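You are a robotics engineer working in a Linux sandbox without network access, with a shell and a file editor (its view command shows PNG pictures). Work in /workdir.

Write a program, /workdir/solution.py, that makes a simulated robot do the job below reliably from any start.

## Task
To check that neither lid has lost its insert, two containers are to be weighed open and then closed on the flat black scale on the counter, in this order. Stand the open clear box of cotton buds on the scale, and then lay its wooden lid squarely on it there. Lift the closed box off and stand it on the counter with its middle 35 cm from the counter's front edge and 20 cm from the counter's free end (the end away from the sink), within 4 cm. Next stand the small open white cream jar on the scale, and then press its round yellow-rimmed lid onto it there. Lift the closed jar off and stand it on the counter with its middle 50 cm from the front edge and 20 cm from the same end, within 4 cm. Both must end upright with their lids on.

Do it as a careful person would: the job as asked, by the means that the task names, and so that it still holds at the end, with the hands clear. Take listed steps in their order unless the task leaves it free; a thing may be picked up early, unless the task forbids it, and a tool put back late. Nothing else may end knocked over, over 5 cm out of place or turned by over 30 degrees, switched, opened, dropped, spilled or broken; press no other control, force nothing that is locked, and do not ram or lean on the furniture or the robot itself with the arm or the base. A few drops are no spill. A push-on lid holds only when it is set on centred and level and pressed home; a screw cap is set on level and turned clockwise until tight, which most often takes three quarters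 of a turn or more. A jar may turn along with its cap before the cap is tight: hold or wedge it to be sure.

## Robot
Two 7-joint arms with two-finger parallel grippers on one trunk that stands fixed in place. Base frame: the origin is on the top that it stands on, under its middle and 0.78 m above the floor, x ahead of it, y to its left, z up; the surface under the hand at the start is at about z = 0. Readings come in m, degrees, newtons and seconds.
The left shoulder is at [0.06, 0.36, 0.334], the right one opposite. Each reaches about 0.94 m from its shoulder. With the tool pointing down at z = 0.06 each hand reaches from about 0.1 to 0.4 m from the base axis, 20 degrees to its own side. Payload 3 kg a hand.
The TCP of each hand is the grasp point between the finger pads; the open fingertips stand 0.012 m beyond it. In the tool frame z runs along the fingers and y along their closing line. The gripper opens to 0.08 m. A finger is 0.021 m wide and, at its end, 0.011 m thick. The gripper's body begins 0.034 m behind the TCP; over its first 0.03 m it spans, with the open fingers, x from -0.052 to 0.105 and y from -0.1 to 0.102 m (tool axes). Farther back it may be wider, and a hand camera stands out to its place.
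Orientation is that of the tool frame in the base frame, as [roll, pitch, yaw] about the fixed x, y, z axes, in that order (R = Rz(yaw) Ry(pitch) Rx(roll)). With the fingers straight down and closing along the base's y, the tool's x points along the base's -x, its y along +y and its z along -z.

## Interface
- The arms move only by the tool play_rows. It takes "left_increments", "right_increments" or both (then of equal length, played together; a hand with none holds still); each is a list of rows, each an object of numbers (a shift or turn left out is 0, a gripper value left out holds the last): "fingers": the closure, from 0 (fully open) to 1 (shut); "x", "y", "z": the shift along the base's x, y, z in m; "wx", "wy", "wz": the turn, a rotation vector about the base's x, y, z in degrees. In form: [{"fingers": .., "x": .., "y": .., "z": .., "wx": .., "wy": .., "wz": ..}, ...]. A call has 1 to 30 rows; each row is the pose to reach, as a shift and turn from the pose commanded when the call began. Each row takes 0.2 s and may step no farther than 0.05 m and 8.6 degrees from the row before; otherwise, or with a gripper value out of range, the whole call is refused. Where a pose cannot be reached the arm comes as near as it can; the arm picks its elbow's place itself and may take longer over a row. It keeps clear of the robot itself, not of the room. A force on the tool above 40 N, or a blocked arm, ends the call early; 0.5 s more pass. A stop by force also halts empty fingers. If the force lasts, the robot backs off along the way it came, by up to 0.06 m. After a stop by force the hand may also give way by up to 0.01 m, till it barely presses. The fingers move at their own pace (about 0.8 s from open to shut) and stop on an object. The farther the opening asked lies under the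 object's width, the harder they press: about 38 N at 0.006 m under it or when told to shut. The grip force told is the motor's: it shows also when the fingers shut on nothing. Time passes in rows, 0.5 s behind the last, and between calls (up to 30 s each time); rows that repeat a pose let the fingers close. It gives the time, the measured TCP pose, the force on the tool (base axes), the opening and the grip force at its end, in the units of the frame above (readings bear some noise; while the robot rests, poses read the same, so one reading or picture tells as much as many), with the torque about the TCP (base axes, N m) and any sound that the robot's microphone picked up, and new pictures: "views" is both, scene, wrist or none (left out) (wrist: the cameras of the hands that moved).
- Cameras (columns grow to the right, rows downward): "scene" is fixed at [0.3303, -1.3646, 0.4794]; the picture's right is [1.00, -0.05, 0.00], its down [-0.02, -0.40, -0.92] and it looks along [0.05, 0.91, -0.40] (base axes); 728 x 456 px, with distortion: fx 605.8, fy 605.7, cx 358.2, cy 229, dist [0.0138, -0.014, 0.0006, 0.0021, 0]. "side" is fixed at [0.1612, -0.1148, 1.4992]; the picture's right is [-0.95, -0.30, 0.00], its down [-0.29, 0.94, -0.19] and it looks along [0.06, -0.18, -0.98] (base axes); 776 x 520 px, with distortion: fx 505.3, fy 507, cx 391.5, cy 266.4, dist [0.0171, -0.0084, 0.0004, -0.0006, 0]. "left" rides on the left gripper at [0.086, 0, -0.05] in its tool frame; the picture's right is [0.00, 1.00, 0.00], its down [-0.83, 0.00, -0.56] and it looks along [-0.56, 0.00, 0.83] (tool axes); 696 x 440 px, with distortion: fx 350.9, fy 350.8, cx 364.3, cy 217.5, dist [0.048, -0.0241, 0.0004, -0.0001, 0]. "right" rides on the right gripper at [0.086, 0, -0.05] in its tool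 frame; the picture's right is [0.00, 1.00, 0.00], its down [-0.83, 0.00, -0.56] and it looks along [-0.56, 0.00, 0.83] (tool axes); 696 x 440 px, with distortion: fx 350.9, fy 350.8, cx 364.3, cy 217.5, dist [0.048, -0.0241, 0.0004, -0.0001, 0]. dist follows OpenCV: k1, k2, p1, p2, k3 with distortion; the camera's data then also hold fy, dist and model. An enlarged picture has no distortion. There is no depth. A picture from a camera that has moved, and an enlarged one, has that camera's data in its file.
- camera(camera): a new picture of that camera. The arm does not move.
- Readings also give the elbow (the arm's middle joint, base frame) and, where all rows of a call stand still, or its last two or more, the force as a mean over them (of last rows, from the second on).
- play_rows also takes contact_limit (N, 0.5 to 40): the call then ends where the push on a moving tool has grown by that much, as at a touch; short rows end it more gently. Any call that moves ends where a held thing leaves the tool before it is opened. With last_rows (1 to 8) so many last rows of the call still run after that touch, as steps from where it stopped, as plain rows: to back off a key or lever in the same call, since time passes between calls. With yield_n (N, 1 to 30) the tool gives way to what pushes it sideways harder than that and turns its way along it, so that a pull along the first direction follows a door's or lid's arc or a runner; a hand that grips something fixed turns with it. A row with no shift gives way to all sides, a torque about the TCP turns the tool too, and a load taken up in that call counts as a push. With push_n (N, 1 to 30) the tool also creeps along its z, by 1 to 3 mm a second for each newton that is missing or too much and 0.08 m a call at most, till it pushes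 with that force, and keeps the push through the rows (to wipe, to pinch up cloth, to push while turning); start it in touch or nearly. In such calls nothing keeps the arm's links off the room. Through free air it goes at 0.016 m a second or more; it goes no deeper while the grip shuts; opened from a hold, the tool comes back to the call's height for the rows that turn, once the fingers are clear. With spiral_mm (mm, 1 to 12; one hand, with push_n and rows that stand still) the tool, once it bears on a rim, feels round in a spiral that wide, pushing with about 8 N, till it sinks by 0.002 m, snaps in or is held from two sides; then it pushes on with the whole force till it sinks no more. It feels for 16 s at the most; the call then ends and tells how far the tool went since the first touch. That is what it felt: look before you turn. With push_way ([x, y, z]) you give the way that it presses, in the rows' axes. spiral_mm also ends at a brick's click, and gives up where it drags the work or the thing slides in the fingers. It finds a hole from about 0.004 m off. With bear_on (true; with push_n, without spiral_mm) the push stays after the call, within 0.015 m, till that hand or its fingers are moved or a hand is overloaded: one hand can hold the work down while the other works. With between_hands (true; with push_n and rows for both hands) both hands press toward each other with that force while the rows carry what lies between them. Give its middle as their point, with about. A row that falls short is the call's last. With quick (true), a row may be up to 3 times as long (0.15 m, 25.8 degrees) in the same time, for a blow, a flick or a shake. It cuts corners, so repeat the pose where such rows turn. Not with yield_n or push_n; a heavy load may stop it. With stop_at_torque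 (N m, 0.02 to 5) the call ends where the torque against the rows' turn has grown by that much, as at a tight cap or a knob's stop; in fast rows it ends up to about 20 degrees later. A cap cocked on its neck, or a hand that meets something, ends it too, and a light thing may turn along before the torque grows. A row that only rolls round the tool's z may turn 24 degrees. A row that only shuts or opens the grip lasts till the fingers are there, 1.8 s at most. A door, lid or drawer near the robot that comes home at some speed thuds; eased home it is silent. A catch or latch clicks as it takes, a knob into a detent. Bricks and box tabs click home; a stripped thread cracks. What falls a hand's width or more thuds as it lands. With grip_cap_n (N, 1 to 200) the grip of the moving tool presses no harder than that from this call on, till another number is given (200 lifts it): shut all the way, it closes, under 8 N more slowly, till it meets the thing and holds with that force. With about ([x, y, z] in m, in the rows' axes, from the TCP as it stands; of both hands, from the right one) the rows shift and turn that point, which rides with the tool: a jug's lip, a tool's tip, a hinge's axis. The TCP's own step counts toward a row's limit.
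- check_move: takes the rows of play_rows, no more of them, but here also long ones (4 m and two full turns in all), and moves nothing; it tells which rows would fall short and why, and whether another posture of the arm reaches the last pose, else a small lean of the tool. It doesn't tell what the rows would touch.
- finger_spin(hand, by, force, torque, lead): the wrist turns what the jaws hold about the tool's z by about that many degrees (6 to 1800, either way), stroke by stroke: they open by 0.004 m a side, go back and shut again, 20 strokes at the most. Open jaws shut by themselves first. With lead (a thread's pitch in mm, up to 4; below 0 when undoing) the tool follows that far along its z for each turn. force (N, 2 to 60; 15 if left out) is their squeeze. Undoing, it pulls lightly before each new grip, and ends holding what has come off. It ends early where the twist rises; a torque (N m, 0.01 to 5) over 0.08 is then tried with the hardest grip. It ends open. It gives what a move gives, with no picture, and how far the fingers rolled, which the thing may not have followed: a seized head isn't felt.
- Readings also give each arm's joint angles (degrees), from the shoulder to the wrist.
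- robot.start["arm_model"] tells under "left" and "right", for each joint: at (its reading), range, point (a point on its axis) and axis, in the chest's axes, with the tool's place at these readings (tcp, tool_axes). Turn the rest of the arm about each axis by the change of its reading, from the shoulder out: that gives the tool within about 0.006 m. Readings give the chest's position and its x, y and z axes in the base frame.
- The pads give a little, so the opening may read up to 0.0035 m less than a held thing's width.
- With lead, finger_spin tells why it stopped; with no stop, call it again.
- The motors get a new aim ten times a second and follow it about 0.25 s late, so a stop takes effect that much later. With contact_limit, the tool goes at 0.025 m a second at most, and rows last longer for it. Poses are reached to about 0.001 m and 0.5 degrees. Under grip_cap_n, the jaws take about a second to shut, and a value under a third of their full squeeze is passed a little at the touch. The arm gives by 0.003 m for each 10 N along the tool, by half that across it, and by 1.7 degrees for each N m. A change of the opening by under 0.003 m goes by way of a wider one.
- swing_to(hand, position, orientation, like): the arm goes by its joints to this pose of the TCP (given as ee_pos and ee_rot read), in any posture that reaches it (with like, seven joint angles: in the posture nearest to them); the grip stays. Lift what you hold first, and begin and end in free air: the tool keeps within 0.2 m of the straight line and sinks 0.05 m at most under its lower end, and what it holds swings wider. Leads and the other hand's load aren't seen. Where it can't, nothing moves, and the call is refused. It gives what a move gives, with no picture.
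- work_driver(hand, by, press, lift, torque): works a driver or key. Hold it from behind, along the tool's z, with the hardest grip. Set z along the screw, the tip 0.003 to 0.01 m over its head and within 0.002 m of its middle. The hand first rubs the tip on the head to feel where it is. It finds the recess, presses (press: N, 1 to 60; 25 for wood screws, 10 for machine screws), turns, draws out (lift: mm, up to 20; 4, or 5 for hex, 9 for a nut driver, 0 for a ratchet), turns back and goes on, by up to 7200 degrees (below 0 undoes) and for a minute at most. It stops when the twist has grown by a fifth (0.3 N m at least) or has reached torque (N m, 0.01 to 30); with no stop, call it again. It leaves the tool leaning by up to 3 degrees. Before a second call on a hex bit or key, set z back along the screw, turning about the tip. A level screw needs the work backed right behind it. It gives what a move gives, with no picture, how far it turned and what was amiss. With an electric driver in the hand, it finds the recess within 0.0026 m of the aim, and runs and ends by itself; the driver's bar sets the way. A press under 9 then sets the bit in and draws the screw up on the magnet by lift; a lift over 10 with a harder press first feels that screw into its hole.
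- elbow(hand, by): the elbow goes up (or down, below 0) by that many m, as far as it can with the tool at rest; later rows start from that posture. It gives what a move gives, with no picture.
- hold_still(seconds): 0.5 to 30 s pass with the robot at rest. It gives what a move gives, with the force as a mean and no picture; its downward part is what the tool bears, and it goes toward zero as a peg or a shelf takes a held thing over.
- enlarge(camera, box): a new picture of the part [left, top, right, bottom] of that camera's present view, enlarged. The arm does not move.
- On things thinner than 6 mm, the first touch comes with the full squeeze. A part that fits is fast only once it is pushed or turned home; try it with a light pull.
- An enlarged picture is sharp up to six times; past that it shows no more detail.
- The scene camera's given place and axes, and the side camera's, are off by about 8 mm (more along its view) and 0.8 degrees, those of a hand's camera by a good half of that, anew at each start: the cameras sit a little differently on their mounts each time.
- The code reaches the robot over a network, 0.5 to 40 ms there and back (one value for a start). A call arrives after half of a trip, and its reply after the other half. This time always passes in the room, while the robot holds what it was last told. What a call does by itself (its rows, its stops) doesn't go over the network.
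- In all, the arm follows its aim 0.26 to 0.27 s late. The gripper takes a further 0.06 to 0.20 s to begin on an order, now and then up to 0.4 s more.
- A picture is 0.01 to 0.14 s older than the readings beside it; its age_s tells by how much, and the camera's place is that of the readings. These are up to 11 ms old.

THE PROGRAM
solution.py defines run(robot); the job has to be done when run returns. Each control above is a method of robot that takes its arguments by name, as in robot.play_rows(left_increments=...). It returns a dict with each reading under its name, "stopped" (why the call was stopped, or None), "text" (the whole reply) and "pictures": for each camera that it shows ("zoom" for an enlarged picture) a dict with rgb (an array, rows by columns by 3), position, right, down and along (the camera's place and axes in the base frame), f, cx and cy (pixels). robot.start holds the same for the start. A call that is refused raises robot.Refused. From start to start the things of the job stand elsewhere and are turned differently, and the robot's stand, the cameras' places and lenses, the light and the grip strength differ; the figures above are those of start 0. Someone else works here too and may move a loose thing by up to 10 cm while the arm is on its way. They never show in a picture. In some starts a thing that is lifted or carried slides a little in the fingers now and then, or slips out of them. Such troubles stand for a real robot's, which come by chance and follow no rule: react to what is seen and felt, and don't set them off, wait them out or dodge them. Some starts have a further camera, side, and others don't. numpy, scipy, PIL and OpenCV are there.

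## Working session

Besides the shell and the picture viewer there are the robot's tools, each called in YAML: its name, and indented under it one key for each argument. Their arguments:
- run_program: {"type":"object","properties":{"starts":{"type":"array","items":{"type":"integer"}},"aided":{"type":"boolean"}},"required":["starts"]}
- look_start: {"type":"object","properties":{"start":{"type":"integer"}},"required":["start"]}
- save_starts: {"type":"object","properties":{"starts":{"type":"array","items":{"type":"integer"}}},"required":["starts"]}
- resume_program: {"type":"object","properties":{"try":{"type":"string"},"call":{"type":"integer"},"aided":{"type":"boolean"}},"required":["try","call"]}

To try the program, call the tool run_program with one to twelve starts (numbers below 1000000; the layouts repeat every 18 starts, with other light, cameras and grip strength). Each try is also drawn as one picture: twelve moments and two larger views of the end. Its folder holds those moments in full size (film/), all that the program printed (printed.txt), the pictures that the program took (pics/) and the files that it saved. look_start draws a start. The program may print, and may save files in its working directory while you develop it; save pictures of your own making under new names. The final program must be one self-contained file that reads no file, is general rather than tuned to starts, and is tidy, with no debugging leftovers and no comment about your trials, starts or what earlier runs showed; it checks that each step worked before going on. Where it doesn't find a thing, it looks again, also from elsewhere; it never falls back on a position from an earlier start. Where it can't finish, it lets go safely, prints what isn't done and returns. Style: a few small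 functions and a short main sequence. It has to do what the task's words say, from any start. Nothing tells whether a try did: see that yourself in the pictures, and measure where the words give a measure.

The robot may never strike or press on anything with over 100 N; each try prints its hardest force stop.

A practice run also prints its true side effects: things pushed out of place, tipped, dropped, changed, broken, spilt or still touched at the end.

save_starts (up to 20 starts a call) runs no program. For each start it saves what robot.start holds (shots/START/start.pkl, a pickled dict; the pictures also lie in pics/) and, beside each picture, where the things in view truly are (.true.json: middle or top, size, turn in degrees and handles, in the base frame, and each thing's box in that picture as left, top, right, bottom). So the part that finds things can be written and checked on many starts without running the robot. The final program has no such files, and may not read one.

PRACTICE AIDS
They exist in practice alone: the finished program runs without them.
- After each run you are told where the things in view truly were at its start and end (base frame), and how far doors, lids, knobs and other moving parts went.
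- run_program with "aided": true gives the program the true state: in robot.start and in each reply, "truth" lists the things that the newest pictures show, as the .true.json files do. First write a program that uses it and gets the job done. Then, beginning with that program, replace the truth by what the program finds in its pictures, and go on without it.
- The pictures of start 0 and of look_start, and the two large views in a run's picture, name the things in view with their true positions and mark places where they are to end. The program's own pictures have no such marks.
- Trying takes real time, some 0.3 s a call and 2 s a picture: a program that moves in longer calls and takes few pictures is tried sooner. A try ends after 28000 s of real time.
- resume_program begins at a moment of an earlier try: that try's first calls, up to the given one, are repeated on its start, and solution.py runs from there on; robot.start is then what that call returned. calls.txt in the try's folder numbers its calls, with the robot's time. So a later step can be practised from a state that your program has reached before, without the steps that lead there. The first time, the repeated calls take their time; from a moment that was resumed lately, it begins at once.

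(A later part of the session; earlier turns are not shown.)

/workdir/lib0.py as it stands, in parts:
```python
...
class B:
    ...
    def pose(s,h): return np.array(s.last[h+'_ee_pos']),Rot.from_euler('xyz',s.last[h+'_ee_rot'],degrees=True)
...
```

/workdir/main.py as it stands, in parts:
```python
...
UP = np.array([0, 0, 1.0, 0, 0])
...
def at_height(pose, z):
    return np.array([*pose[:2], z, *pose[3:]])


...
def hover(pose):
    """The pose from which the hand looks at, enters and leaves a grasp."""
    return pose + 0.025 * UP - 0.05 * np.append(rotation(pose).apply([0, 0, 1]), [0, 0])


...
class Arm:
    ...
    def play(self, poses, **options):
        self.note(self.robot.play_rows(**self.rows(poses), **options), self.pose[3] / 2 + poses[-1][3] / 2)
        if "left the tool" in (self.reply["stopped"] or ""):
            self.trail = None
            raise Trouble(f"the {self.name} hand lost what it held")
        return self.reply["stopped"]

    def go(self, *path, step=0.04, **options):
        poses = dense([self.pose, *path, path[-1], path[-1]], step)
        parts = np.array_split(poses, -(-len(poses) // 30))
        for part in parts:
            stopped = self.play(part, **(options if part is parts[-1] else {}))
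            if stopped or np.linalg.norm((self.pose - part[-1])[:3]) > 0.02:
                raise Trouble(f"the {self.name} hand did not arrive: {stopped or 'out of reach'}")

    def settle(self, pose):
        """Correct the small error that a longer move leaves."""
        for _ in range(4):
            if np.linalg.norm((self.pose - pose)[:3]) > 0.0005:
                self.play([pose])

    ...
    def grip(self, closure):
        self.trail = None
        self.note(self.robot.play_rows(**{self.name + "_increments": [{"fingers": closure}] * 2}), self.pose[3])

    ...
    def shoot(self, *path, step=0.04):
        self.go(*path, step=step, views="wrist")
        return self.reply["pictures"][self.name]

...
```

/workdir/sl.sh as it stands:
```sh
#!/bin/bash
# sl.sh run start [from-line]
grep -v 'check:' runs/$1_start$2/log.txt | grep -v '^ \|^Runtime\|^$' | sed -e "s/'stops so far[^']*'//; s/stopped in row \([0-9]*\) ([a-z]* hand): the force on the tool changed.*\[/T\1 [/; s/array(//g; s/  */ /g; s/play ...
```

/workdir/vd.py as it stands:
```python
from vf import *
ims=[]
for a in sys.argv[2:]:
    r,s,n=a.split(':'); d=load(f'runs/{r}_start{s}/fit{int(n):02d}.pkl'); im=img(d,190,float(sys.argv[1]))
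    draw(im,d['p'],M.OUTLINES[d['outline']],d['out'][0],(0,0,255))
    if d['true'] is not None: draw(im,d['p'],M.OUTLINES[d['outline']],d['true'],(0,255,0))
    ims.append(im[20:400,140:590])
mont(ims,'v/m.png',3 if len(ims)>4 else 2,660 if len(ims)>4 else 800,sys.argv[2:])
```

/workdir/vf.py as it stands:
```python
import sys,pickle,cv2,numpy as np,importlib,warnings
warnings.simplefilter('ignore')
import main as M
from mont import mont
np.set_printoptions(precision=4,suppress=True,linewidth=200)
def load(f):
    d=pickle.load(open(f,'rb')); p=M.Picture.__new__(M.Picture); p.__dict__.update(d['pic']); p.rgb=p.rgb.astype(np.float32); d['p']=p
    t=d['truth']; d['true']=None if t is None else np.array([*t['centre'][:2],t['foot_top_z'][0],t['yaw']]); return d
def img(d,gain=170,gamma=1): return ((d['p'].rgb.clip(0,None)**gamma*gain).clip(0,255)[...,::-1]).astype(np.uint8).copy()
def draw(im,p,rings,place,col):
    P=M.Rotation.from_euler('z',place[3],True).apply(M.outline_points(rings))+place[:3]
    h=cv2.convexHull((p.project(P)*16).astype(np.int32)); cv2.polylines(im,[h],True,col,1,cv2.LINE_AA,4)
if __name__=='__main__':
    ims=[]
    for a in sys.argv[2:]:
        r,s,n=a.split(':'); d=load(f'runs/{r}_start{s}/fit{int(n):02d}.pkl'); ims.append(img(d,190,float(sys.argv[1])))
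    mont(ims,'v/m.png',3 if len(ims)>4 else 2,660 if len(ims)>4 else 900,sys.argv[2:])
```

```bash
cd /workdir; W=150 ./sl.sh 018 111 | sed -n '/put_lid_on jar/,/move yellow/p' | grep -v "detect\|settle" | awk '!/fit [0-9]* jar/ || (++n%15==0)' | head -70; python vd.py 1 018:108:73 018:108:78 018:108:93 018:108:98
```

```text
[141|319s] put_lid_on jar
[143|319s] plan 17 right 0 [ 0.505 -0.752 0.0145 -30. 0. ] via [0. 0.] lift 0.042 [0. 0.] end [ 0.2688 -0.6803 0.0915 -30. 0. ]
[144|324s] fit 83 jar [ 0.2696 -0.6799 0.024 0. ] share 0.95 
[145|330s] fit 84 yellow lid [ 0.5097 -0.7594 -0.0009 0. ] share 0.98 
[145|330s] fit 85 yellow lid [ 0.51 -0.7595 -0.0013 0. ] share 0.98 
[145|330s] fit 86 yellow lid [ 0.5093 -0.759 0. 0. ] share 0.96 
[150|339s] pr right [0.5092, -0.7588, 0.0142] F [0.7, -0.8, -0.1] gap 0.0801 
[151|341s] grip right 1 0.0703 35.0 [ 0.5093 -0.7587 0.0142 -29.9998 -0.1 ]
[152|345s] fit 87 yellow lid [ 0.2694 -0.6799 0.092 -30.1003] share 0.98 
[152|345s] fit 88 yellow lid [ 0.2696 -0.6799 0.0919 -30.1003] share 0.98 
[156|350s] pr right [0.2699, -0.6798, 0.0869] F [-0.3, -0.5, 1.2] gap 0.07 T7 
[157|351s] pr right [0.2704, -0.679, 0.0873] F [-0.6, 0.2, 1.3] gap 0.07 T4 
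[158|352s] pr right [0.2706, -0.6796, 0.0869] F [0.0, 0.2, 2.6] gap 0.07 T4 
[162|357s] pr right [0.2713, -0.6806, 0.0871] F [-0.1, -0.2, 0.9] gap 0.07 T6 
[163|358s] pr right [0.2715, -0.6801, 0.087] F [0.2, 0.2, 0.5] gap 0.07 T4 
[166|362s] pr right [0.2669, -0.6778, 0.0871] F [-0.7, 0.2, 2.0] gap 0.07 T7 
[167|364s] pr right [0.2667, -0.6773, 0.0871] F [-0.5, 0.9, 0.8] gap 0.0701 T4 
[171|369s] pr right [0.2711, -0.6781, 0.087] F [0.1, 0.2, 0.9] gap 0.0701 T7 
[172|370s] pr right [0.2712, -0.6789, 0.0872] F [0.3, 0.3, 0.2] gap 0.0701 T4 
[177|375s] pr right [0.2695, -0.6798, 0.0871] F [-0.4, 1.2, 1.4] gap 0.0701 T7 
[178|377s] pr right [0.2694, -0.6799, 0.0869] F [-0.2, 0.4, 2.0] gap 0.0701 T4 
[183|382s] pr right [0.2703, -0.6795, 0.0873] F [0.0, -0.3, 1.1] gap 0.0701 T6 
[184|383s] pr right [0.2701, -0.678, 0.087] F [-1.7, -0.6, 1.6] gap 0.0701 T4 
[185|385s] pr right [0.2703, -0.6784, 0.0871] F [0.4, 1.0, 0.9] gap 0.0701 T4 
[191|391s] pr right [0.2707, -0.6799, 0.0869] F [-0.3, -0.2, 0.6] gap 0.0701 T6 
[192|392s] pr right [0.2709, -0.6801, 0.087] F [0.2, 1.0, 1.5] gap 0.0701 T4 
[197|397s] pr right [0.2737, -0.6805, 0.0871] F [0.8, -0.2, 0.6] gap 0.0701 T6 
[198|399s] pr right [0.2734, -0.6808, 0.0872] F [-0.3, 0.0, 2.4] gap 0.0701 T4 
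[201|402s] pr right [0.2667, -0.6785, 0.0917] F [-0.4, 0.4, 0.2] gap 0.0697 T5 
[202|404s] pr right [0.2662, -0.6781, 0.0918] F [0.6, -0.4, 2.8] gap 0.0697 T4 
[208|409s] pr right [0.2702, -0.6801, 0.0916] F [1.1, 0.1, 1.3] gap 0.0697 T4 
[209|411s] pr right [0.27, -0.6789, 0.0917] F [0.1, -1.7, 2.2] gap 0.0697 T4 
[210|412s] pr right [0.2705, -0.6791, 0.0915] F [0.0, -0.2, 1.3] gap 0.0697 T4 
[210|412s] TROUBLE the yellow lid does not go on
[212|418s] pr right [0.5082, -0.7588, 0.0195] F [-0.1, -0.1, 0.0] gap 0.0697 T10 
[213|419s] pr right [0.5078, -0.7591, 0.0193] F [-0.5, -0.5, 0.4] gap 0.0697 T3 
[231|453s] survey [-0.07 -1.138] wall 0.705 {'sca': [0.27, -0.68, 0.0, 0.0], 'woo': [0.274, -0.928, 0.036, 30.0], 'yel': [0.502, -0.752, 0.0, 0.0], 'j
[231|453s] put_lid_on jar
[233|453s] plan 20 right 0 [ 0.502 -0.752 0.0145 -15. 0. ] via [0. 0.] lift 0.042 [0. 0.] end [ 0.27 -0.684 0.0915 -15. 0. ]
[234|476s] fit 103 jar [ 0.275 -0.6917 0.024 0. ] share 0.88 
[235|482s] fit 104 yellow lid [ 0.5079 -0.7585 -0.0008 0. ] share 1.00 
[235|482s] fit 105 yellow lid [ 0.5079 -0.7585 -0.0009 0. ] share 0.99 
[235|482s] fit 106 yellow lid [ 0.5075 -0.7584 0. 0. ] share 0.96 
[241|492s] pr right [0.5066, -0.7582, 0.0144] F [0.9, -0.8, 0.6] gap 0.0799 
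[243|494s] grip right 1 0.0709 35.2 [ 0.5076 -0.7583 0.0143 -15.1997 0.2 ]
[244|498s] fit 107 yellow lid [ 0.2722 -0.6845 0.0921 -14.7 ] share 0.91 
[244|498s] fit 108 yellow lid [ 0.2717 -0.6845 0.0926 -14.7 ] share 0.79 
[248|503s] pr right [0.2749, -0.693, 0.082] F [0.1, 0.3, -1.3] gap 0.0709 T9 ['heard: snap']
[249|505s] pr right [0.2752, -0.6921, 0.0815] F [0.6, -0.3, 0.5] gap 0.0709 T4 
[250|506s] pr right [0.2751, -0.6919, 0.0815] F [-0.5, 0.8, 1.0] gap 0.0709 T4 
[252|509s] fit 109 yellow lid [ 0.2741 -0.6914 0.0683 0. ] share 1.00 
[252|509s] fit 110 yellow lid [ 0.2741 -0.6914 0.0682 0. ] share 1.00 
[252|509s] fit 111 yellow lid [ 0.2748 -0.6916 0.067 0. ] share 1.00 
[255|514s] move yellow lid
```

View /workdir/v/m.png

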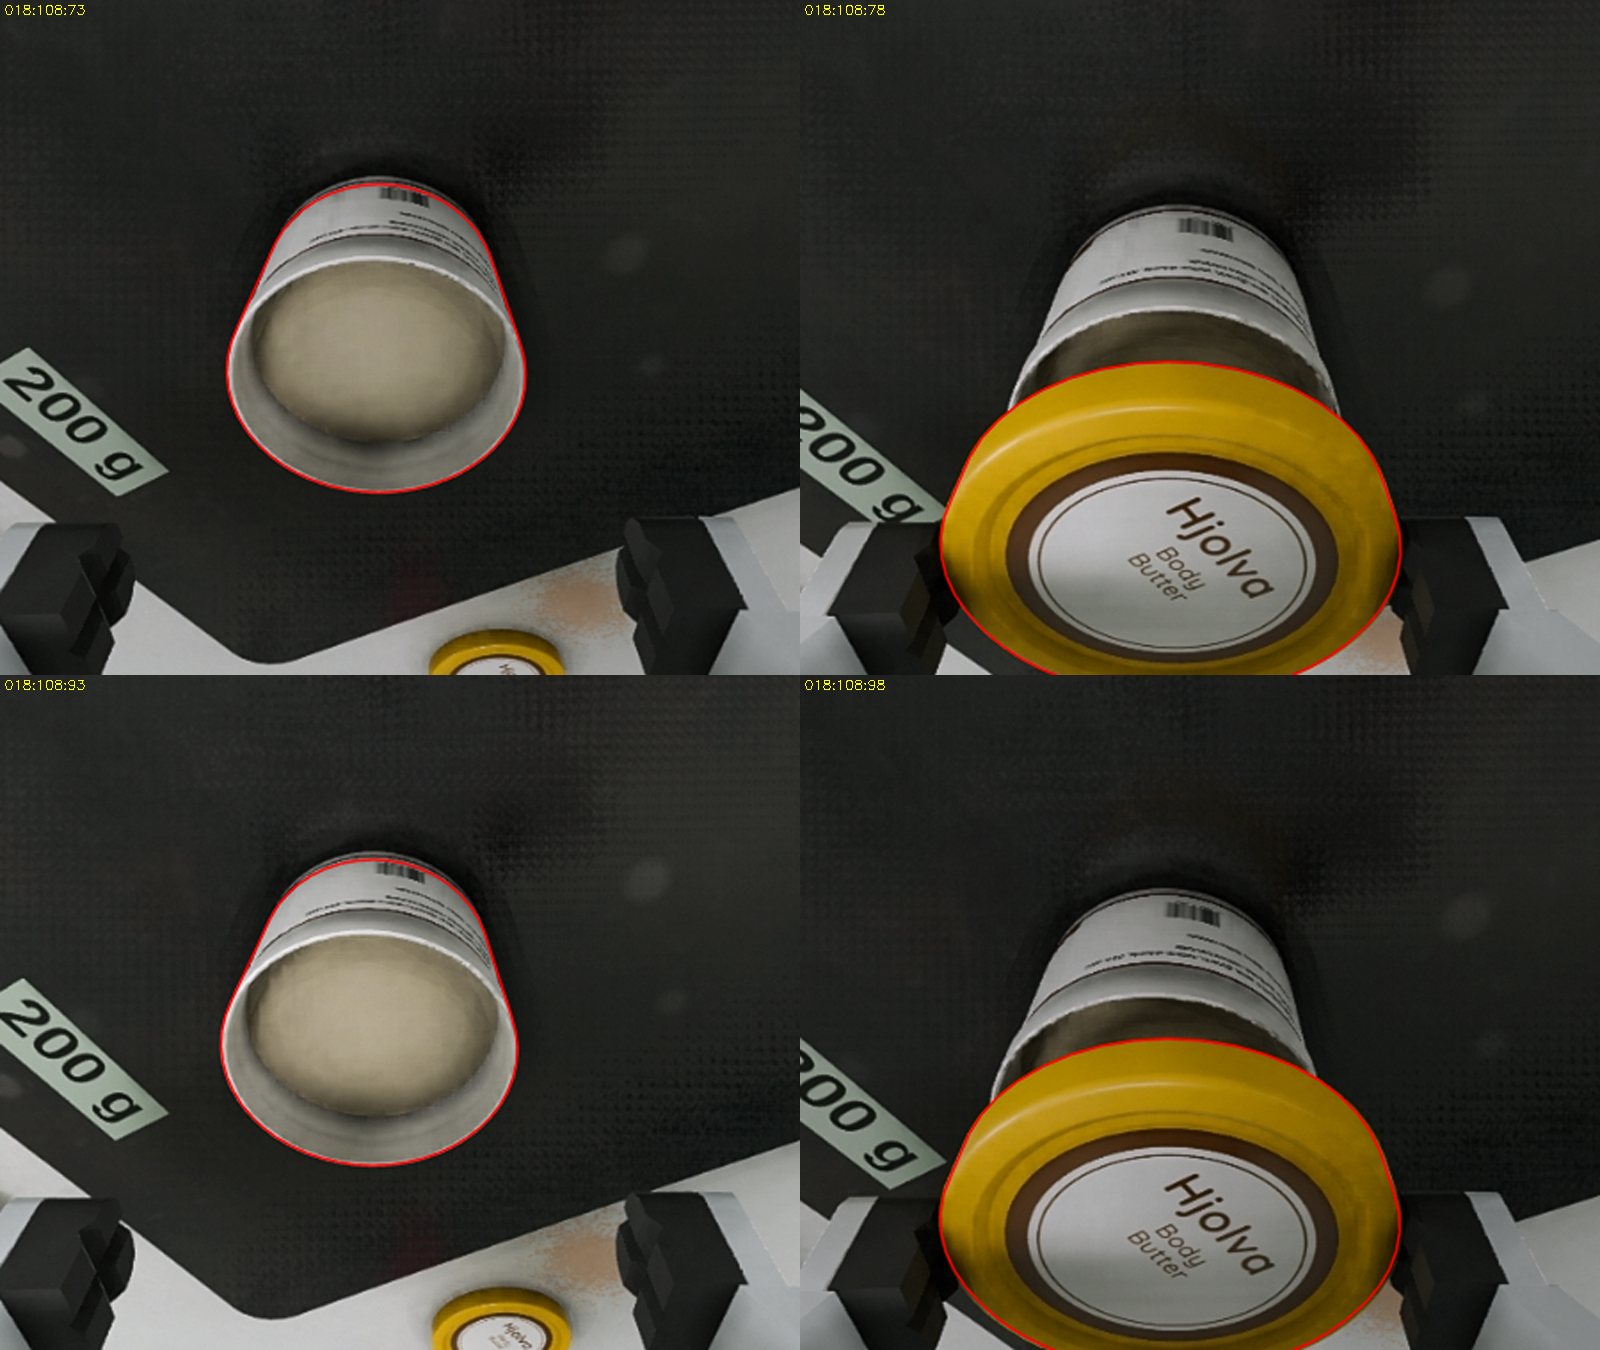

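```bash
cd /workdir; sed -n '120,132p' runs/018_start108/calls.txt | cut -c1-220; grep -n "spiral" t*.py lib0.py main_v*.py 2>/dev/null | head; grep -l spiral runs/*/calls.txt | head
```

```text
120 279.4 s play_rows
121 280.1 s play_rows
122 282.0 s play_rows
123 285.9 s play_rows
124 287.5 s play_rows
125 288.3 s play_rows
126 289.0 s play_rows
127 290.7 s play_rows
128 291.9 s play_rows
129 293.2 s play_rows
130 294.0 s play_rows
131 295.9 s play_rows
132 297.2 s play_rows
```

```bash
cd /workdir; cat > exp.py <<'E'

np.set_printoptions(precision=4, suppress=True, linewidth=200)
def run(robot):
    arm = Arm(robot, "right"); jar = np.array([0.2749, -0.5849, 0.092, -30, 0])
    def say(tag):
        extra = [l for l in arm.reply['text'].split('\n') if l and not l.startswith(('left_', 'right_', 't:', 'chest', 'left joints', 'right joints', 'stops so far')) and 'png' not in l]
        print(tag, ((arm.pose - jar)[:2] * 1e3).round(1), arm.pose[2:], arm.reply['right_contact_force'], arm.reply['right_ft_torque'], arm.reply['t'], [e[:200] for e in extra])
    above = jar + [OFF[0] / 1e3, OFF[1] / 1e3, 0, 0, 0]
    arm.go(above); arm.settle(above); arm.go(above - 0.003 * UP); say('above')
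    if MODE == 'spiral':
        arm.play([arm.pose] * 3, push_n=12, spiral_mm=3); say('spiral')
    arm.grip(0); arm.shoot(hover(arm.pose))
    for t in arm.reply['truth']:
        if t['name'] == 'body butter jar' or (t['name'] == 'lid' and t['size'][0] > 0.05): print(t['name'], t['centre'], t['tilt'])
E
mk(){ (cat main.py; echo "OFF=($1,$2); MODE='$3'"; cat exp.py) > solution.py; }; mk 1.5 1 spiral
```

```text
(no output)
```

resume_program:
  try: "018_start108"
  call: 126
  aided: true

```text
start 108: the program ran to its end; ended at 310 s after 5 calls; force stops 0; side effects: none; picture: runs/019_start108/film.png
truly, at the start (base frame, m): cotton bud box middle [0.472, -0.376, 0.02], turned -174.0 degrees; bathroom scale pan top [0.27, -0.572, 0.024], turned 0.0 degrees; cotton bud box lid middle [0.625, -0.608, 0.006], turned -57.0 degrees; bathroom counter top [0.32, -0.215, 0.0], turned 0.0 degrees; body butter jar middle [0.138, -0.136, 0.025], turned 95.0 degrees; soap pump middle [0.414, -0.08, 0.165], slid to -0.0 (shut 0.0, open 0.016); soap pump collar middle [0.43, -0.08, 0.076], turned 0.0 degrees; tilting mirror glass middle [0.6, 0.03, 0.19], turned to 0.0 degrees (shut 0.0, open 40.0); soap dispenser middle [0.43, -0.08, 0.068], turned 0.0 degrees; stand mirror middle [0.6, 0.03, 0.097], turned 0.0 degrees; lid middle [0.61, -0.29, 0.202], turned -90.0 degrees; tumbler middle [0.5, -0.2, 0.046], turned -90.0 degrees; cotton bud middle [0.474, -0.402, 0.006], turned -175.0 degrees; toothpaste tube middle [0.63, -0.15, 0.083], turned -90.0 degrees; cotton bud middle [0.476, -0.396, 0.006], turned -175.0 degrees; cotton bud middle [0.472, -0.391, 0.006], turned -174.0 degrees
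truly, at the end (base frame, m): cotton bud box middle [0.289, -0.848, 0.02], turned -136.0 degrees; bathroom scale pan top [0.27, -0.572, 0.024], turned 0.0 degrees; cotton bud box lid middle [0.288, -0.846, 0.042], turned -136.0 degrees; bathroom counter top [0.32, -0.215, 0.0], turned 0.0 degrees; body butter jar middle [0.272, -0.585, 0.049], turned 110.0 degrees; lid middle [0.273, -0.583, 0.076], turned 1.0 degrees; bathroom scale middle [0.27, -0.59, 0.012], turned 0.0 degrees; cotton bud middle [0.271, -0.829, 0.006], turned -136.0 degrees; cotton bud middle [0.273, -0.834, 0.006], turned -136.0 degrees; ceiling light switch middle [0.51, 0.609, 0.427], turned to 7.0 degrees (shut -7.0, open 7.0); cotton bud middle [0.28, -0.836, 0.006], turned -137.0 degrees; cotton bud middle [0.282, -0.841, 0.006], turned -137.0 degrees; cotton bud middle [0.285, -0.847, 0.006], turned -137.0 degrees; cotton bud middle [0.292, -0.848, 0.006], turned -137.0 degrees; cotton bud middle [0.294, -0.854, 0.006], turned -136.0 degrees; cotton bud middle [0.297, -0.859, 0.006], turned -137.0 degrees
truly, parts that move: soap pump slides from 0 (shut) to 16 (open) mm: -0 at the start, -0 to -0 on the way, -0 at the end; tilting mirror glass turns from 0 (shut) to 40 (open) degrees: 0 at the start, 0 to 0 on the way, 0 at the end; conditioner bottle flip lid turns from 0 (shut) to 150 (open) degrees: -0 at the start, -0 to -0 on the way, -0 at the end; ceiling light switch turns from -7 (shut) to 7 (open) degrees: 7 at the start, 7 to 7 on the way, 7 at the end; mirror light switch turns from -7 (shut) to 7 (open) degrees: 7 at the start, 7 to 7 on the way, 7 at the end; fan switch turns from -7 (shut) to 7 (open) degrees: -7 at the start, -7 to -7 on the way, -7 at the end; right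 upper drawer slides from 0 (shut) to 410 (open) mm: 0 at the start, 0 to 0 on the way, 0 at the end; left upper drawer slides from 0 (shut) to 410 (open) mm: 0 at the start, 0 to 0 on the way, 0 at the end
above [1.2 1.7] [  0.0888 -29.7     -0.1   ] [0.5, -0.2, -1.0] [0.01, 0.02, 0.0] 290.2 []
spiral [-0.6  1.3] [  0.0875 -30.5014   0.4   ] [-0.4, -0.1, 8.5] [-0.17, 0.1, 0.03] 307.3 ['the right tool went since the first touch: [-0.0026, 0.0002, 0.0]']
body butter jar [0.272, -0.585, 0.049] 0
lid [0.273, -0.583, 0.076] 6
```

```bash
cd /workdir; cat > exp.py <<'E'

np.set_printoptions(precision=4, suppress=True, linewidth=200)
def run(robot):
    arm = Arm(robot, "right"); jar = np.array([0.2749, -0.5849, 0.092, -30, 0])
    def say(tag):
        extra = [l for l in arm.reply['text'].split('\n') if l and not l.startswith(('left_', 'right_', 't:', 'chest', 'left joints', 'right joints', 'stops so far')) and 'png' not in l]
        print(tag, ((arm.pose - jar)[:2] * 1e3).round(1), arm.pose[2:].round(4), arm.reply['right_contact_force'], arm.reply['right_ft_torque'], arm.reply['t'], [e[:200] for e in extra])
    for i, a in enumerate(range(0, 360, 45)):
        above = jar + [0.0022 * np.cos(np.radians(a)), 0.0022 * np.sin(np.radians(a)), -0.002, 0, 0]
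        arm.go(at_height(arm.pose, above[2]), above); arm.settle(above)
        if i < 2: say('above')
        arm.play([arm.pose] * 6, push_n=4); say(f'push {a}')
        if i == 0: print(arm.reply['text'])
        if arm.pose[2] < 0.085: break
    arm.shoot(at_height(arm.pose, 0.12))
    for t in arm.reply['truth']:
        if t['name'] == 'body butter jar' or (t['name'] == 'lid' and t['size'][0] > 0.05): print(t['name'], t['centre'], t['tilt'])
E
cat main.py exp.py > solution.py
```

```text
(no output)
```

resume_program:
  try: "018_start108"
  call: 126
  aided: true

```text
start 108: the program ran to its end; ended at 303 s after 13 calls; force stops 0; side effects: cream jar/cap is still touched; picture: runs/020_start108/film.png
truly, at the start (base frame, m): cotton bud box middle [0.472, -0.376, 0.02], turned -174.0 degrees; bathroom scale pan top [0.27, -0.572, 0.024], turned 0.0 degrees; cotton bud box lid middle [0.625, -0.608, 0.006], turned -57.0 degrees; bathroom counter top [0.32, -0.215, 0.0], turned 0.0 degrees; body butter jar middle [0.138, -0.136, 0.025], turned 95.0 degrees; soap pump middle [0.414, -0.08, 0.165], slid to -0.0 (shut 0.0, open 0.016); soap pump collar middle [0.43, -0.08, 0.076], turned 0.0 degrees; tilting mirror glass middle [0.6, 0.03, 0.19], turned to 0.0 degrees (shut 0.0, open 40.0); soap dispenser middle [0.43, -0.08, 0.068], turned 0.0 degrees; stand mirror middle [0.6, 0.03, 0.097], turned 0.0 degrees; lid middle [0.61, -0.29, 0.202], turned -90.0 degrees; tumbler middle [0.5, -0.2, 0.046], turned -90.0 degrees; cotton bud middle [0.474, -0.402, 0.006], turned -175.0 degrees; toothpaste tube middle [0.63, -0.15, 0.083], turned -90.0 degrees; cotton bud middle [0.476, -0.396, 0.006], turned -175.0 degrees; cotton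 bud middle [0.472, -0.391, 0.006], turned -174.0 degrees
truly, at the end (base frame, m): cotton bud box middle [0.289, -0.848, 0.02], turned -136.0 degrees; bathroom scale pan top [0.27, -0.572, 0.024], turned 0.0 degrees; cotton bud box lid middle [0.288, -0.846, 0.042], turned -136.0 degrees; bathroom counter top [0.32, -0.215, 0.0], turned 0.0 degrees; body butter jar middle [0.274, -0.582, 0.049], turned 110.0 degrees; lid middle [0.273, -0.583, 0.108], turned 2.0 degrees; bathroom scale middle [0.27, -0.59, 0.012], turned 0.0 degrees; cotton bud middle [0.271, -0.829, 0.006], turned -136.0 degrees; cotton bud middle [0.273, -0.834, 0.006], turned -136.0 degrees; cotton bud middle [0.28, -0.836, 0.006], turned -137.0 degrees; cotton bud middle [0.282, -0.841, 0.006], turned -137.0 degrees; cotton bud middle [0.285, -0.847, 0.006], turned -137.0 degrees; cotton bud middle [0.292, -0.848, 0.006], turned -137.0 degrees; cotton bud middle [0.294, -0.854, 0.006], turned -136.0 degrees; ceiling light switch middle [0.51, 0.609, 0.427], turned to 7.0 degrees (shut -7.0, open 7.0); cotton bud middle [0.297, -0.859, 0.006], turned -137.0 degrees
truly, parts that move: soap pump slides from 0 (shut) to 16 (open) mm: -0 at the start, -0 to -0 on the way, -0 at the end; tilting mirror glass turns from 0 (shut) to 40 (open) degrees: 0 at the start, 0 to 0 on the way, 0 at the end; ceiling light switch turns from -7 (shut) to 7 (open) degrees: 7 at the start, 7 to 7 on the way, 7 at the end
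above [ 2.1 -0.2] [  0.0897 -30.2     -0.1   ] [-0.2, -0.7, -0.5] [0.02, 0.04, 0.0] 289.2 []
push 0 [ 2.5 -0.8] [  0.0872 -30.1998  -0.1   ] [-0.7, 0.6, 4.5] [0.0, 0.1, -0.02] 290.9 []
t: 290.9
left_ee_pos: [0.3297, 0.3798, 0.4799]
left_ee_rot: [-179.8, -34.0, 180.0]
left_contact_force: [-0.1, -0.2, -0.8]
left_mean force: [0.0, -0.08, -0.05]
left_ft_torque: [0.0, 0.02, 0.02]
left_finger_gap: 0.0802
left_finger_force: 0.1
left_joint angles: [24.5, -30.6, -20.8, 122.9, -5.7, 119.9, 8.3]
left_elbow: [-0.0139, 0.4248, 0.6435]
right_ee_pos: [0.2774, -0.5857, 0.0872]
right_ee_rot: [-179.9, -0.1, 149.8]
right_contact_force: [-0.7, 0.6, 4.5]
right_mean force: [-0.24, 0.22, 2.53]
right_ft_torque: [0.0, 0.1, -0.02]
right_finger_gap: 0.07
right_finger_force: 41.7
right_joint angles: [-30.7, -2.9, -16.6, 171.0, -4.5, 11.9, -12.8]
right_elbow: [0.1032, -0.412, 0.6537]
right joints allow a turn about the tool's z of: [130.0, -200.0]
chest position: [-0.0001, 0.0001, 0.334]
chest axes: [[1.0, 0.0, 0.0], [0.0, 1.0, -0.0001], [0.0, 0.0001, 1.0]]
above [1.4 2.1] [  0.0906 -30.2995  -0.3   ] [0.3, 0.0, -0.1] [0.0, 0.01, -0.01] 295.5 []
push 45 [2.  1.5] [  0.0874 -30.2995  -0.1   ] [0.5, 1.4, 5.1] [-0.16, 0.02, 0.01] 297.2 []
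push 90 [0.  2.3] [  0.0832 -30.3005  -0.3   ] [-0.5, -0.4, 2.3] [-0.03, -0.07, 0.0] 302.0 []
body butter jar [0.274, -0.582, 0.049] 0
lid [0.273, -0.583, 0.108] 1
```

```bash
cd /workdir; cat > exp.py <<'E'

np.set_printoptions(precision=4, suppress=True, linewidth=200)
def run(robot):
    arm = Arm(robot, "right"); jar = np.array([0.2749, -0.5849, 0.092, -30, 0])
    def say(tag):
        T = [(t['name'][-3:], ((np.array(t['centre'][:2]) - jar[:2]) * 1e3).round(1).tolist(), t['tilt']) for t in arm.reply.get('truth') or [] if t['name'] == 'body butter jar' or (t['name'] == 'lid' and t['size'][0] > 0.05)]
        print(tag, ((arm.pose - jar)[:2] * 1e3).round(1), arm.pose[2:].round(4), arm.reply['right_contact_force'], arm.reply['right_ft_torque'], T)
    for i, a in enumerate([270, 225, 315, 180, 0, 135, 45, 90]):
        above = jar + [0.0025 * np.cos(np.radians(a)), 0.0025 * np.sin(np.radians(a)), -0.001, 0, 0]
        arm.go(at_height(arm.pose, above[2]), above); arm.settle(above); arm.shoot(above)
        say('above')
        arm.play([arm.pose] * 6, push_n=4, views='wrist'); say(f'push {a}')
        if arm.pose[2] < 0.085: break
E
cat main.py exp.py > solution.py
```

```text
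(no output)
```

resume_program:
  try: "018_start108"
  call: 126
  aided: true

```text
start 108: the program ran to its end; ended at 337 s after 44 calls; force stops 0; side effects: cream jar/cap is still touched; picture: runs/021_start108/film.png
truly, at the start (base frame, m): cotton bud box middle [0.472, -0.376, 0.02], turned -174.0 degrees; bathroom scale pan top [0.27, -0.572, 0.024], turned 0.0 degrees; cotton bud box lid middle [0.625, -0.608, 0.006], turned -57.0 degrees; bathroom counter top [0.32, -0.215, 0.0], turned 0.0 degrees; body butter jar middle [0.138, -0.136, 0.025], turned 95.0 degrees; soap pump middle [0.414, -0.08, 0.165], slid to -0.0 (shut 0.0, open 0.016); soap pump collar middle [0.43, -0.08, 0.076], turned 0.0 degrees; tilting mirror glass middle [0.6, 0.03, 0.19], turned to 0.0 degrees (shut 0.0, open 40.0); soap dispenser middle [0.43, -0.08, 0.068], turned 0.0 degrees; stand mirror middle [0.6, 0.03, 0.097], turned 0.0 degrees; lid middle [0.61, -0.29, 0.202], turned -90.0 degrees; tumbler middle [0.5, -0.2, 0.046], turned -90.0 degrees; cotton bud middle [0.474, -0.402, 0.006], turned -175.0 degrees; toothpaste tube middle [0.63, -0.15, 0.083], turned -90.0 degrees; cotton bud middle [0.476, -0.396, 0.006], turned -175.0 degrees; cotton bud middle [0.472, -0.391, 0.006], turned -174.0 degrees
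truly, at the end (base frame, m): cotton bud box middle [0.289, -0.848, 0.02], turned -136.0 degrees; bathroom scale pan top [0.27, -0.572, 0.024], turned 0.0 degrees; cotton bud box lid middle [0.288, -0.846, 0.042], turned -136.0 degrees; bathroom counter top [0.32, -0.215, 0.0], turned 0.0 degrees; body butter jar middle [0.276, -0.587, 0.049], turned 110.0 degrees; lid middle [0.276, -0.582, 0.078], turned 3.0 degrees; bathroom scale middle [0.27, -0.59, 0.012], turned 0.0 degrees; cotton bud middle [0.271, -0.829, 0.006], turned -136.0 degrees; cotton bud middle [0.273, -0.834, 0.006], turned -136.0 degrees; cotton bud middle [0.28, -0.836, 0.006], turned -137.0 degrees; cotton bud middle [0.282, -0.841, 0.006], turned -137.0 degrees; cotton bud middle [0.285, -0.847, 0.006], turned -137.0 degrees; cotton bud middle [0.292, -0.848, 0.006], turned -137.0 degrees; cotton bud middle [0.294, -0.854, 0.006], turned -136.0 degrees; cotton bud middle [0.297, -0.859, 0.006], turned -137.0 degrees; cotton bud middle [0.304, -0.861, 0.006], turned -137.0 degrees
truly, parts that move: soap pump slides from 0 (shut) to 16 (open) mm: -0 at the start, -0 to -0 on the way, -0 at the end; tilting mirror glass turns from 0 (shut) to 40 (open) degrees: 0 at the start, 0 to 0 on the way, 0 at the end
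above [ 0.4 -2.6] [  0.091 -30.1    -0.1  ] [0.0, 0.3, -0.2] [0.04, 0.02, 0.03] [('jar', [-0.9, -0.1], 0), ('lid', [0.1, -2.1], 0)]
push 270 [ 0.  -2.6] [  0.0874 -30.2     -0.    ] [0.8, 0.7, 4.7] [0.12, 0.0, -0.01] [('jar', [-0.9, 0.9], 0), ('lid', [0.1, -2.1], 0)]
above [-1.7 -0.9] [  0.0913 -30.1     -0.    ] [0.5, -0.2, -0.5] [-0.04, 0.03, 0.0] [('jar', [-0.9, 0.9], 0), ('lid', [-1.9, -1.1], 0)]
push 225 [-1.6 -1.1] [  0.0875 -30.1      0.    ] [-1.0, 0.5, 3.8] [0.07, -0.05, 0.0] [('jar', [-0.9, 0.9], 0), ('lid', [-1.9, -1.1], 0)]
above [ 1.8 -1.8] [  0.0911 -30.1     -0.    ] [0.3, 0.1, -0.8] [0.0, -0.06, 0.03] [('jar', [-0.9, 0.9], 0), ('lid', [2.1, -2.1], 0)]
push 315 [ 2.4 -2.2] [  0.0875 -30.1     -0.1   ] [-1.2, 0.4, 3.2] [0.04, 0.1, -0.02] [('jar', [-0.9, -0.1], 0), ('lid', [2.1, -2.1], 0)]
above [-2.5  0.3] [  0.0911 -30.1     -0.    ] [-0.2, 0.2, 0.4] [-0.01, 0.0, -0.01] [('jar', [-0.9, -0.1], 0), ('lid', [-2.9, 0.9], 0)]
push 180 [-2.5  0. ] [  0.0875 -30.0979   0.4   ] [-1.1, 1.3, 3.5] [-0.08, -0.05, 0.03] [('jar', [0.1, -0.1], 0), ('lid', [-2.9, -0.1], 0)]
above [2.4 0.1] [  0.091  -30.2002   0.1   ] [0.2, 0.0, -0.3] [0.01, -0.03, -0.01] [('jar', [0.1, -0.1], 0), ('lid', [2.1, -0.1], 0)]
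push 0 [ 2.8 -0.4] [  0.0873 -30.2     -0.    ] [-0.1, 0.1, 5.0] [0.02, 0.09, 0.02] [('jar', [0.1, -0.1], 0), ('lid', [3.1, -0.1], 0)]
above [-0.8  1.2] [  0.0917 -30.0016   0.3   ] [-0.2, 0.0, -0.6] [-0.01, 0.02, 0.0] [('jar', [-0.9, -0.1], 0), ('lid', [-0.9, 0.9], 0)]
push 135 [-0.5  0.8] [  0.0875 -30.       0.3   ] [-1.0, 1.0, 6.6] [-0.09, -0.11, -0.01] [('jar', [0.1, -1.1], 0), ('lid', [-0.9, 0.9], 0)]
above [1.8 1.7] [  0.0907 -29.5     -0.    ] [0.2, -0.1, 0.0] [0.05, 0.0, -0.02] [('jar', [0.1, -1.1], 0), ('lid', [2.1, 1.9], 0)]
push 45 [2.1 1.2] [  0.0875 -29.6003   0.2   ] [-1.0, -0.1, 5.2] [-0.15, 0.0, 0.0] [('jar', [0.1, -1.1], 0), ('lid', [2.1, 0.9], 0)]
above [0.3 3.1] [  0.0909 -29.6      0.1   ] [-0.2, -0.1, 0.0] [0.01, 0.01, -0.02] [('jar', [0.1, -1.1], 0), ('lid', [0.1, 2.9], 0)]
push 90 [0.6 2.5] [  0.0876 -29.5      0.2   ] [-0.9, 1.0, 3.4] [-0.05, -0.07, -0.01] [('jar', [1.1, -2.1], 0), ('lid', [1.1, 2.9], 0)]
```

```bash
cd /workdir; W=175 ./sl.sh 018 122 | sed -n '/put_lid_on box/,/stand_on_scale jar/p' | grep -v "detect" | head -64
```

```text
[51|121s] put_lid_on box
[53|121s] plan 5 right 0 [ 0.611 -0.04 0.016 30. 0. ] via [0. 0.] lift 0.042 [0. 0.] end [ 0.278 -0.0924 0.0857 0.4 0. ]
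[54|126s] fit 7 box [ 0.2774 -0.0927 0.024 -0.3 ] share 0.59 
[54|126s] fit 8 box [ 0.2775 -0.0927 0.024 -0.3 ] share 0.57 
[54|126s] fit 9 box [ 0.2774 -0.0927 0.024 -0.3 ] share 0.59 
[55|132s] fit 10 wooden lid [ 0.6054 -0.0435 0.0001 27.6 ] share 1.00 
[55|132s] fit 11 wooden lid [ 0.6056 -0.0435 -0.0002 27.4 ] share 1.00 
[55|132s] fit 12 wooden lid [ 0.6055 -0.0436 0. 27.4 ] share 1.00 
[60|138s] settle [ 0.1 0.7 -0.1] [ 0.6056 -0.0429 0.0634 27.7 0.1 ]
[61|143s] pr right [0.6051, -0.044, 0.0167] F [0.4, 0.5, 0.3] gap 0.0798 
[65|146s] settle [ 0.8 -0.4 -1.2] [ 0.6063 -0.044 0.0148 27.7 0.1 ]
[66|148s] grip right 1 0.0708 35.3 [ 0.6063 -0.044 0.0148 27.7 0.1 ]
[67|152s] fit 13 wooden lid [ 0.2801 -0.0934 0.0858 0.2 ] share 0.69 
[67|152s] fit 14 wooden lid [ 0.2803 -0.0933 0.0855 0.3 ] share 0.64 
[72|157s] settle [-0.5 0.1 0.3] [ 0.276 -0.0927 0.0858 -0.2 -0. ]
[73|159s] pr right [0.2754, -0.0933, 0.0782] F [0.3, -0.2, -0.7] gap 0.0708 T6 
[74|160s] pr right [0.2767, -0.0932, 0.0776] F [0.5, -0.8, 0.2] gap 0.0708 T3 
[75|161s] pr right [0.2768, -0.0921, 0.0773] F [0.8, 0.0, -0.8] gap 0.0708 T2 
[76|162s] pr right [0.277, -0.0919, 0.0768] F [0.8, 0.4, 1.3] gap 0.0708 T3 
[81|166s] settle [-0.2 -0.6 0.2] [ 0.2783 -0.0934 0.0857 0.1007 0.4 ]
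[82|168s] pr right [0.2791, -0.0934, 0.0801] F [0.3, -0.3, 0.6] gap 0.0708 T5 
[83|169s] pr right [0.279, -0.0935, 0.0798] F [-0.1, -0.7, 1.3] gap 0.0708 T3 
[87|172s] settle [ 0.1 -0.3 -0.3] [ 0.2746 -0.0931 0.0852 0.2 -0. ]
[88|174s] pr right [0.2746, -0.093, 0.0767] F [0.3, -0.3, 3.1] gap 0.0708 T6 
[89|175s] pr right [0.2747, -0.0927, 0.0765] F [-1.5, 0.2, 4.1] gap 0.0708 T2 
[91|178s] fit 15 wooden lid [ 0.2748 -0.0931 0.0616 0. ] share 0.64 
[91|178s] fit 16 wooden lid [ 0.2748 -0.0931 0.0617 0. ] share 0.64 
[91|178s] TILTED wooden lid
[94|185s] move wooden lid
[96|185s] plan 8 right 0 [ 0.2748 -0.0931 0.0777 0. 0. ] via [0. 0.] lift 0.020 [0. 0.] end [ 0.445 -0.354 0.016 0. 0. ]
[97|190s] fit 17 wooden lid [ 0.2744 -0.0933 0.0618 0. ] share 0.67 
[97|190s] fit 18 wooden lid [ 0.2746 -0.0933 0.0615 0.2 ] share 0.62 
[97|190s] TILTED wooden lid
[98|193s] settle [ 0.1 0.1 -0.4] [ 0.2747 -0.0932 0.1246 0.3003 0.2 ]
[99|198s] pr right [0.2738, -0.0932, 0.0756] F [0.7, -0.2, 0.3] gap 0.0804 
[101|199s] settle [ 0.1 -0.4 0.2] [ 0.2747 -0.0937 0.0777 0.3003 0.2 ]
[102|200s] grip right 1 0.071 35.3 [ 0.2747 -0.0937 0.0777 0.3003 0.2 ]
[104|210s] pr right [0.4456, -0.3552, 0.0176] F [-1.0, 0.3, 0.9] gap 0.071 T20 
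[105|211s] pr right [0.4454, -0.3543, 0.0173] F [0.0, -1.0, 0.8] gap 0.071 T3 
[107|214s] fit 19 wooden lid [ 0.4446 -0.3549 -0.0005 -0.4 ] share 1.00 
[107|214s] fit 20 wooden lid [ 0.4446 -0.3549 -0.0004 -0.2 ] share 1.00 
[107|214s] fit 21 wooden lid [ 0.4444 -0.3549 0. -0.2 ] share 1.00 
[110|220s] TROUBLE the box or its lid is not found
[132|261s] survey [-0.071 -0.553] wall 0.705 {'sca': [0.277, -0.092, 0.0, 0.0], 'woo': [0.443, -0.356, 0.0, 0.0], 'box': [0.279, -0.088, 0.024, 0.0], 'yel': [0.507, -0.162, 0.
[132|261s] put_lid_on box
[134|261s] plan 11 right 0 [ 0.443 -0.356 0.016 0. 0. ] via [0. 0.] lift 0.042 [0. 0.] end [ 0.2785 -0.088 0.0857 0. 0. ]
[135|295s] fit 22 box [ 0.2783 -0.092 0.024 -0.4 ] share 0.66 
[135|295s] fit 23 box [ 0.2784 -0.092 0.024 -0.4 ] share 0.68 
[135|295s] fit 24 box [ 0.2785 -0.092 0.024 -0.4 ] share 0.68 
[136|302s] fit 25 wooden lid [ 0.4446 -0.3548 -0.0005 0. ] share 1.00 
[136|302s] fit 26 wooden lid [ 0.4448 -0.3549 -0.0008 -0.2 ] share 1.00 
[136|302s] fit 27 wooden lid [ 0.4443 -0.3549 0. -0.2 ] share 1.00 
[139|306s] settle [-0. 0.1 -0.2] [ 0.4443 -0.3548 0.0633 -0.1997 0.2 ]
[140|311s] pr right [0.4449, -0.3547, 0.0163] F [0.5, 0.0, -0.1] gap 0.0801 
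[144|314s] settle [-0.7 -0.9 0.4] [ 0.4436 -0.3558 0.0164 -0.1997 -0.2 ]
[145|315s] grip right 1 0.0706 34.8 [ 0.4442 -0.3557 0.0166 -0.1997 -0.2 ]
[146|319s] fit 28 wooden lid [ 0.2792 -0.0881 0.0823 -0.3007] share 0.65 
[146|319s] fit 29 wooden lid [ 0.2794 -0.088 0.082 -0.2007] share 0.68 
[151|324s] settle [1.1 0. 0.1] [ 0.2782 -0.0928 0.0874 -0.2009 -0.1 ]
[152|326s] pr right [0.2775, -0.0927, 0.0765] F [-0.9, 0.1, 2.6] gap 0.0706 T8 
[153|328s] pr right [0.2774, -0.0927, 0.0765] F [-0.4, -0.8, 2.7] gap 0.0706 T2 
[155|330s] fit 30 wooden lid [ 0.2773 -0.0934 0.06 -0.2 ] share 1.00 
[155|330s] fit 31 wooden lid [ 0.2772 -0.0934 0.0601 -0.2 ] share 1.00 
[155|330s] fit 32 wooden lid [ 0.2774 -0.0934 0.0597 -0.2 ] share 1.00 
```

```bash
cd /workdir; grep -v "detect\| fit \|grip [a-z]* 0" runs/018_start117/log.txt | sed -n '/stand_on_scale jar/,/put_lid_on jar/p' | grep -v "check:" | sed 's/  */ /g' | cut -c1-330
```

```text
[119|254s] stand_on_scale jar
[119|254s] move jar
[131|254s] plan 23 right 0 [ 0.104 0.222 0.036 120. 15. ] via [0.1 0. ] lift 0.042 [0. 0.] end [ 0.272 -0.088 0.06 150. 15. ]
[136|268s] settle [0.1 0.3 0.2] [ 0.1081 0.2168 0.0828 119.8482 15.0001]
[137|273s] play_rows right [0.1031, 0.2209, 0.035] F [-0.3, -0.1, 0.3] gap 0.08 []
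[141|276s] settle [ 0.4 -0.5 0.4] [ 0.1052 0.2216 0.0364 119.8741 15. ]
[142|278s] grip right 1 0.0625 40.9 [ 0.1052 0.2217 0.0364 119.8482 15.0001]
[143|279s] play_rows right [0.1042, 0.2217, 0.0468] F [0.5, 0.1, -2.1] gap 0.0625 ["right hand out of reach, approached as far as the arm can: row 1 (row 1: the arm would meet the robot's body; short by 0"]
[143|279s] TROUBLE the right hand did not arrive: out of reach
[144|280s] play_rows right [0.1045, 0.2218, 0.0469] F [-0.6, -0.2, -1.4] gap 0.0625 ["right hand out of reach, approached as far as the arm can: row 1 (row 1: the arm would meet the robot's body; short by 0"]
[145|282s] play_rows right [0.1064, 0.2219, 0.0363] F [0.1, -0.2, 0.6] gap 0.0625 stopped in row 7 (right hand): the force on the tool changed by as muc []
[146|283s] play_rows right [0.1053, 0.2212, 0.0362] F [0.7, -0.4, -0.8] gap 0.0625 stopped in row 2 (right hand): the force on the tool changed by as muc []
[147|284s] play_rows right [0.1053, 0.2216, 0.0365] F [-0.6, -0.5, 0.5] gap 0.0625 stopped in row 2 (right hand): the force on the tool changed by as muc []
[174|335s] survey [-0.07 -0.546] wall 0.705 {'sca': [0.27, -0.088, 0.0, 0.0], 'woo': [0.278, -0.342, 0.036, -30.0], 'yel': [0.506, -0.158, 0.0, 0.0], 'jar': [0.104, 0.222, 0.0, 0.0]} [[-0.1, 1.4, -11.3], [-3.0, 2.5, 2.5]]
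[174|335s] stand_on_scale jar
[174|335s] move jar
[176|335s] plan 26 right 0 [ 0.104 0.222 0.036 120. 15. ] via [0. 0.] lift 0.060 [0.2 0. ] end [ 0.27 -0.088 0.06 150. 15. ]
[182|373s] settle [ 0.3 1.2 -0.1] [ 0.1083 0.2172 0.0825 120.3 15. ]
[183|378s] play_rows right [0.1041, 0.2207, 0.0361] F [0.6, -0.5, -0.2] gap 0.0796 []
[185|380s] settle [ 0.2 -0. -0.4] [ 0.105 0.2216 0.0356 120.3257 14.9 ]
[186|381s] grip right 1 0.0629 40.9 [ 0.105 0.2215 0.0354 120.3257 14.9 ]
[187|382s] play_rows right [0.1052, 0.2217, 0.044] F [-0.3, -0.3, -2.6] gap 0.0629 ["right hand out of reach, approached as far as the arm can: row 1 (row 1: the arm would meet the robot's body; short by 0"]
[187|382s] TROUBLE the right hand did not arrive: out of reach
[188|382s] play_rows right [0.1039, 0.2214, 0.0559] F [-0.4, -0.2, -1.7] gap 0.0629 ["right hand out of reach, approached as far as the arm can: row 1 (row 1: the arm would meet the robot's body; short by 0"]
[189|385s] play_rows right [0.1051, 0.222, 0.0355] F [0.3, 0.1, -0.2] gap 0.0629 stopped in row 12 (right hand): the force on the tool changed by as mu []
[190|386s] play_rows right [0.1061, 0.2221, 0.0357] F [0.4, 0.5, 1.3] gap 0.0629 stopped in row 2 (right hand): the force on the tool changed by as muc []
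[191|388s] play_rows right [0.1059, 0.2218, 0.0357] F [0.3, -0.9, 0.4] gap 0.0629 stopped in row 2 (right hand): the force on the tool changed by as muc []
[216|434s] survey [-0.072 -0.546] wall 0.705 {'sca': [0.272, -0.088, 0.0, 0.0], 'woo': [0.278, -0.342, 0.036, -30.0], 'yel': [0.506, -0.158, 0.0, 0.0], 'jar': [0.104, 0.222, 0.0, 0.0]} [[-0.1, 1.4, -11.3], [-3.0, 2.5, 2.5]]
[216|434s] stand_on_scale jar
[216|434s] move jar
[228|434s] plan 39 right 0 [ 0.104 0.222 0.036 105. 15. ] via [0.1 0. ] lift 0.042 [0. 0.] end [ 0.272 -0.088 0.06 150. 15. ]
[235|468s] settle [ 0.3 -0.7 0.7] [ 0.1072 0.215 0.0833 104.7738 15.2 ]
[236|473s] play_rows right [0.105, 0.2217, 0.0361] F [-0.2, -0.6, -0.4] gap 0.0798 []
[236|473s] settle [-0.2 -0.2 0.1] [ 0.105 0.2217 0.0361 105.2 14.9 ]
[237|475s] grip right 1 0.0621 40.5 [ 0.1051 0.2218 0.0362 105.1257 14.9 ]
[239|482s] play_rows right [0.2741, -0.0863, 0.0602] F [0.6, 0.6, -0.4] gap 0.0621 stopped in row 12 (right hand): the force on the tool changed by as mu []
[240|483s] play_rows right [0.2732, -0.0865, 0.0603] F [0.3, -0.4, 1.0] gap 0.0621 stopped in row 2 (right hand): the force on the tool changed by as muc []
[246|499s] put_lid_on jar
```

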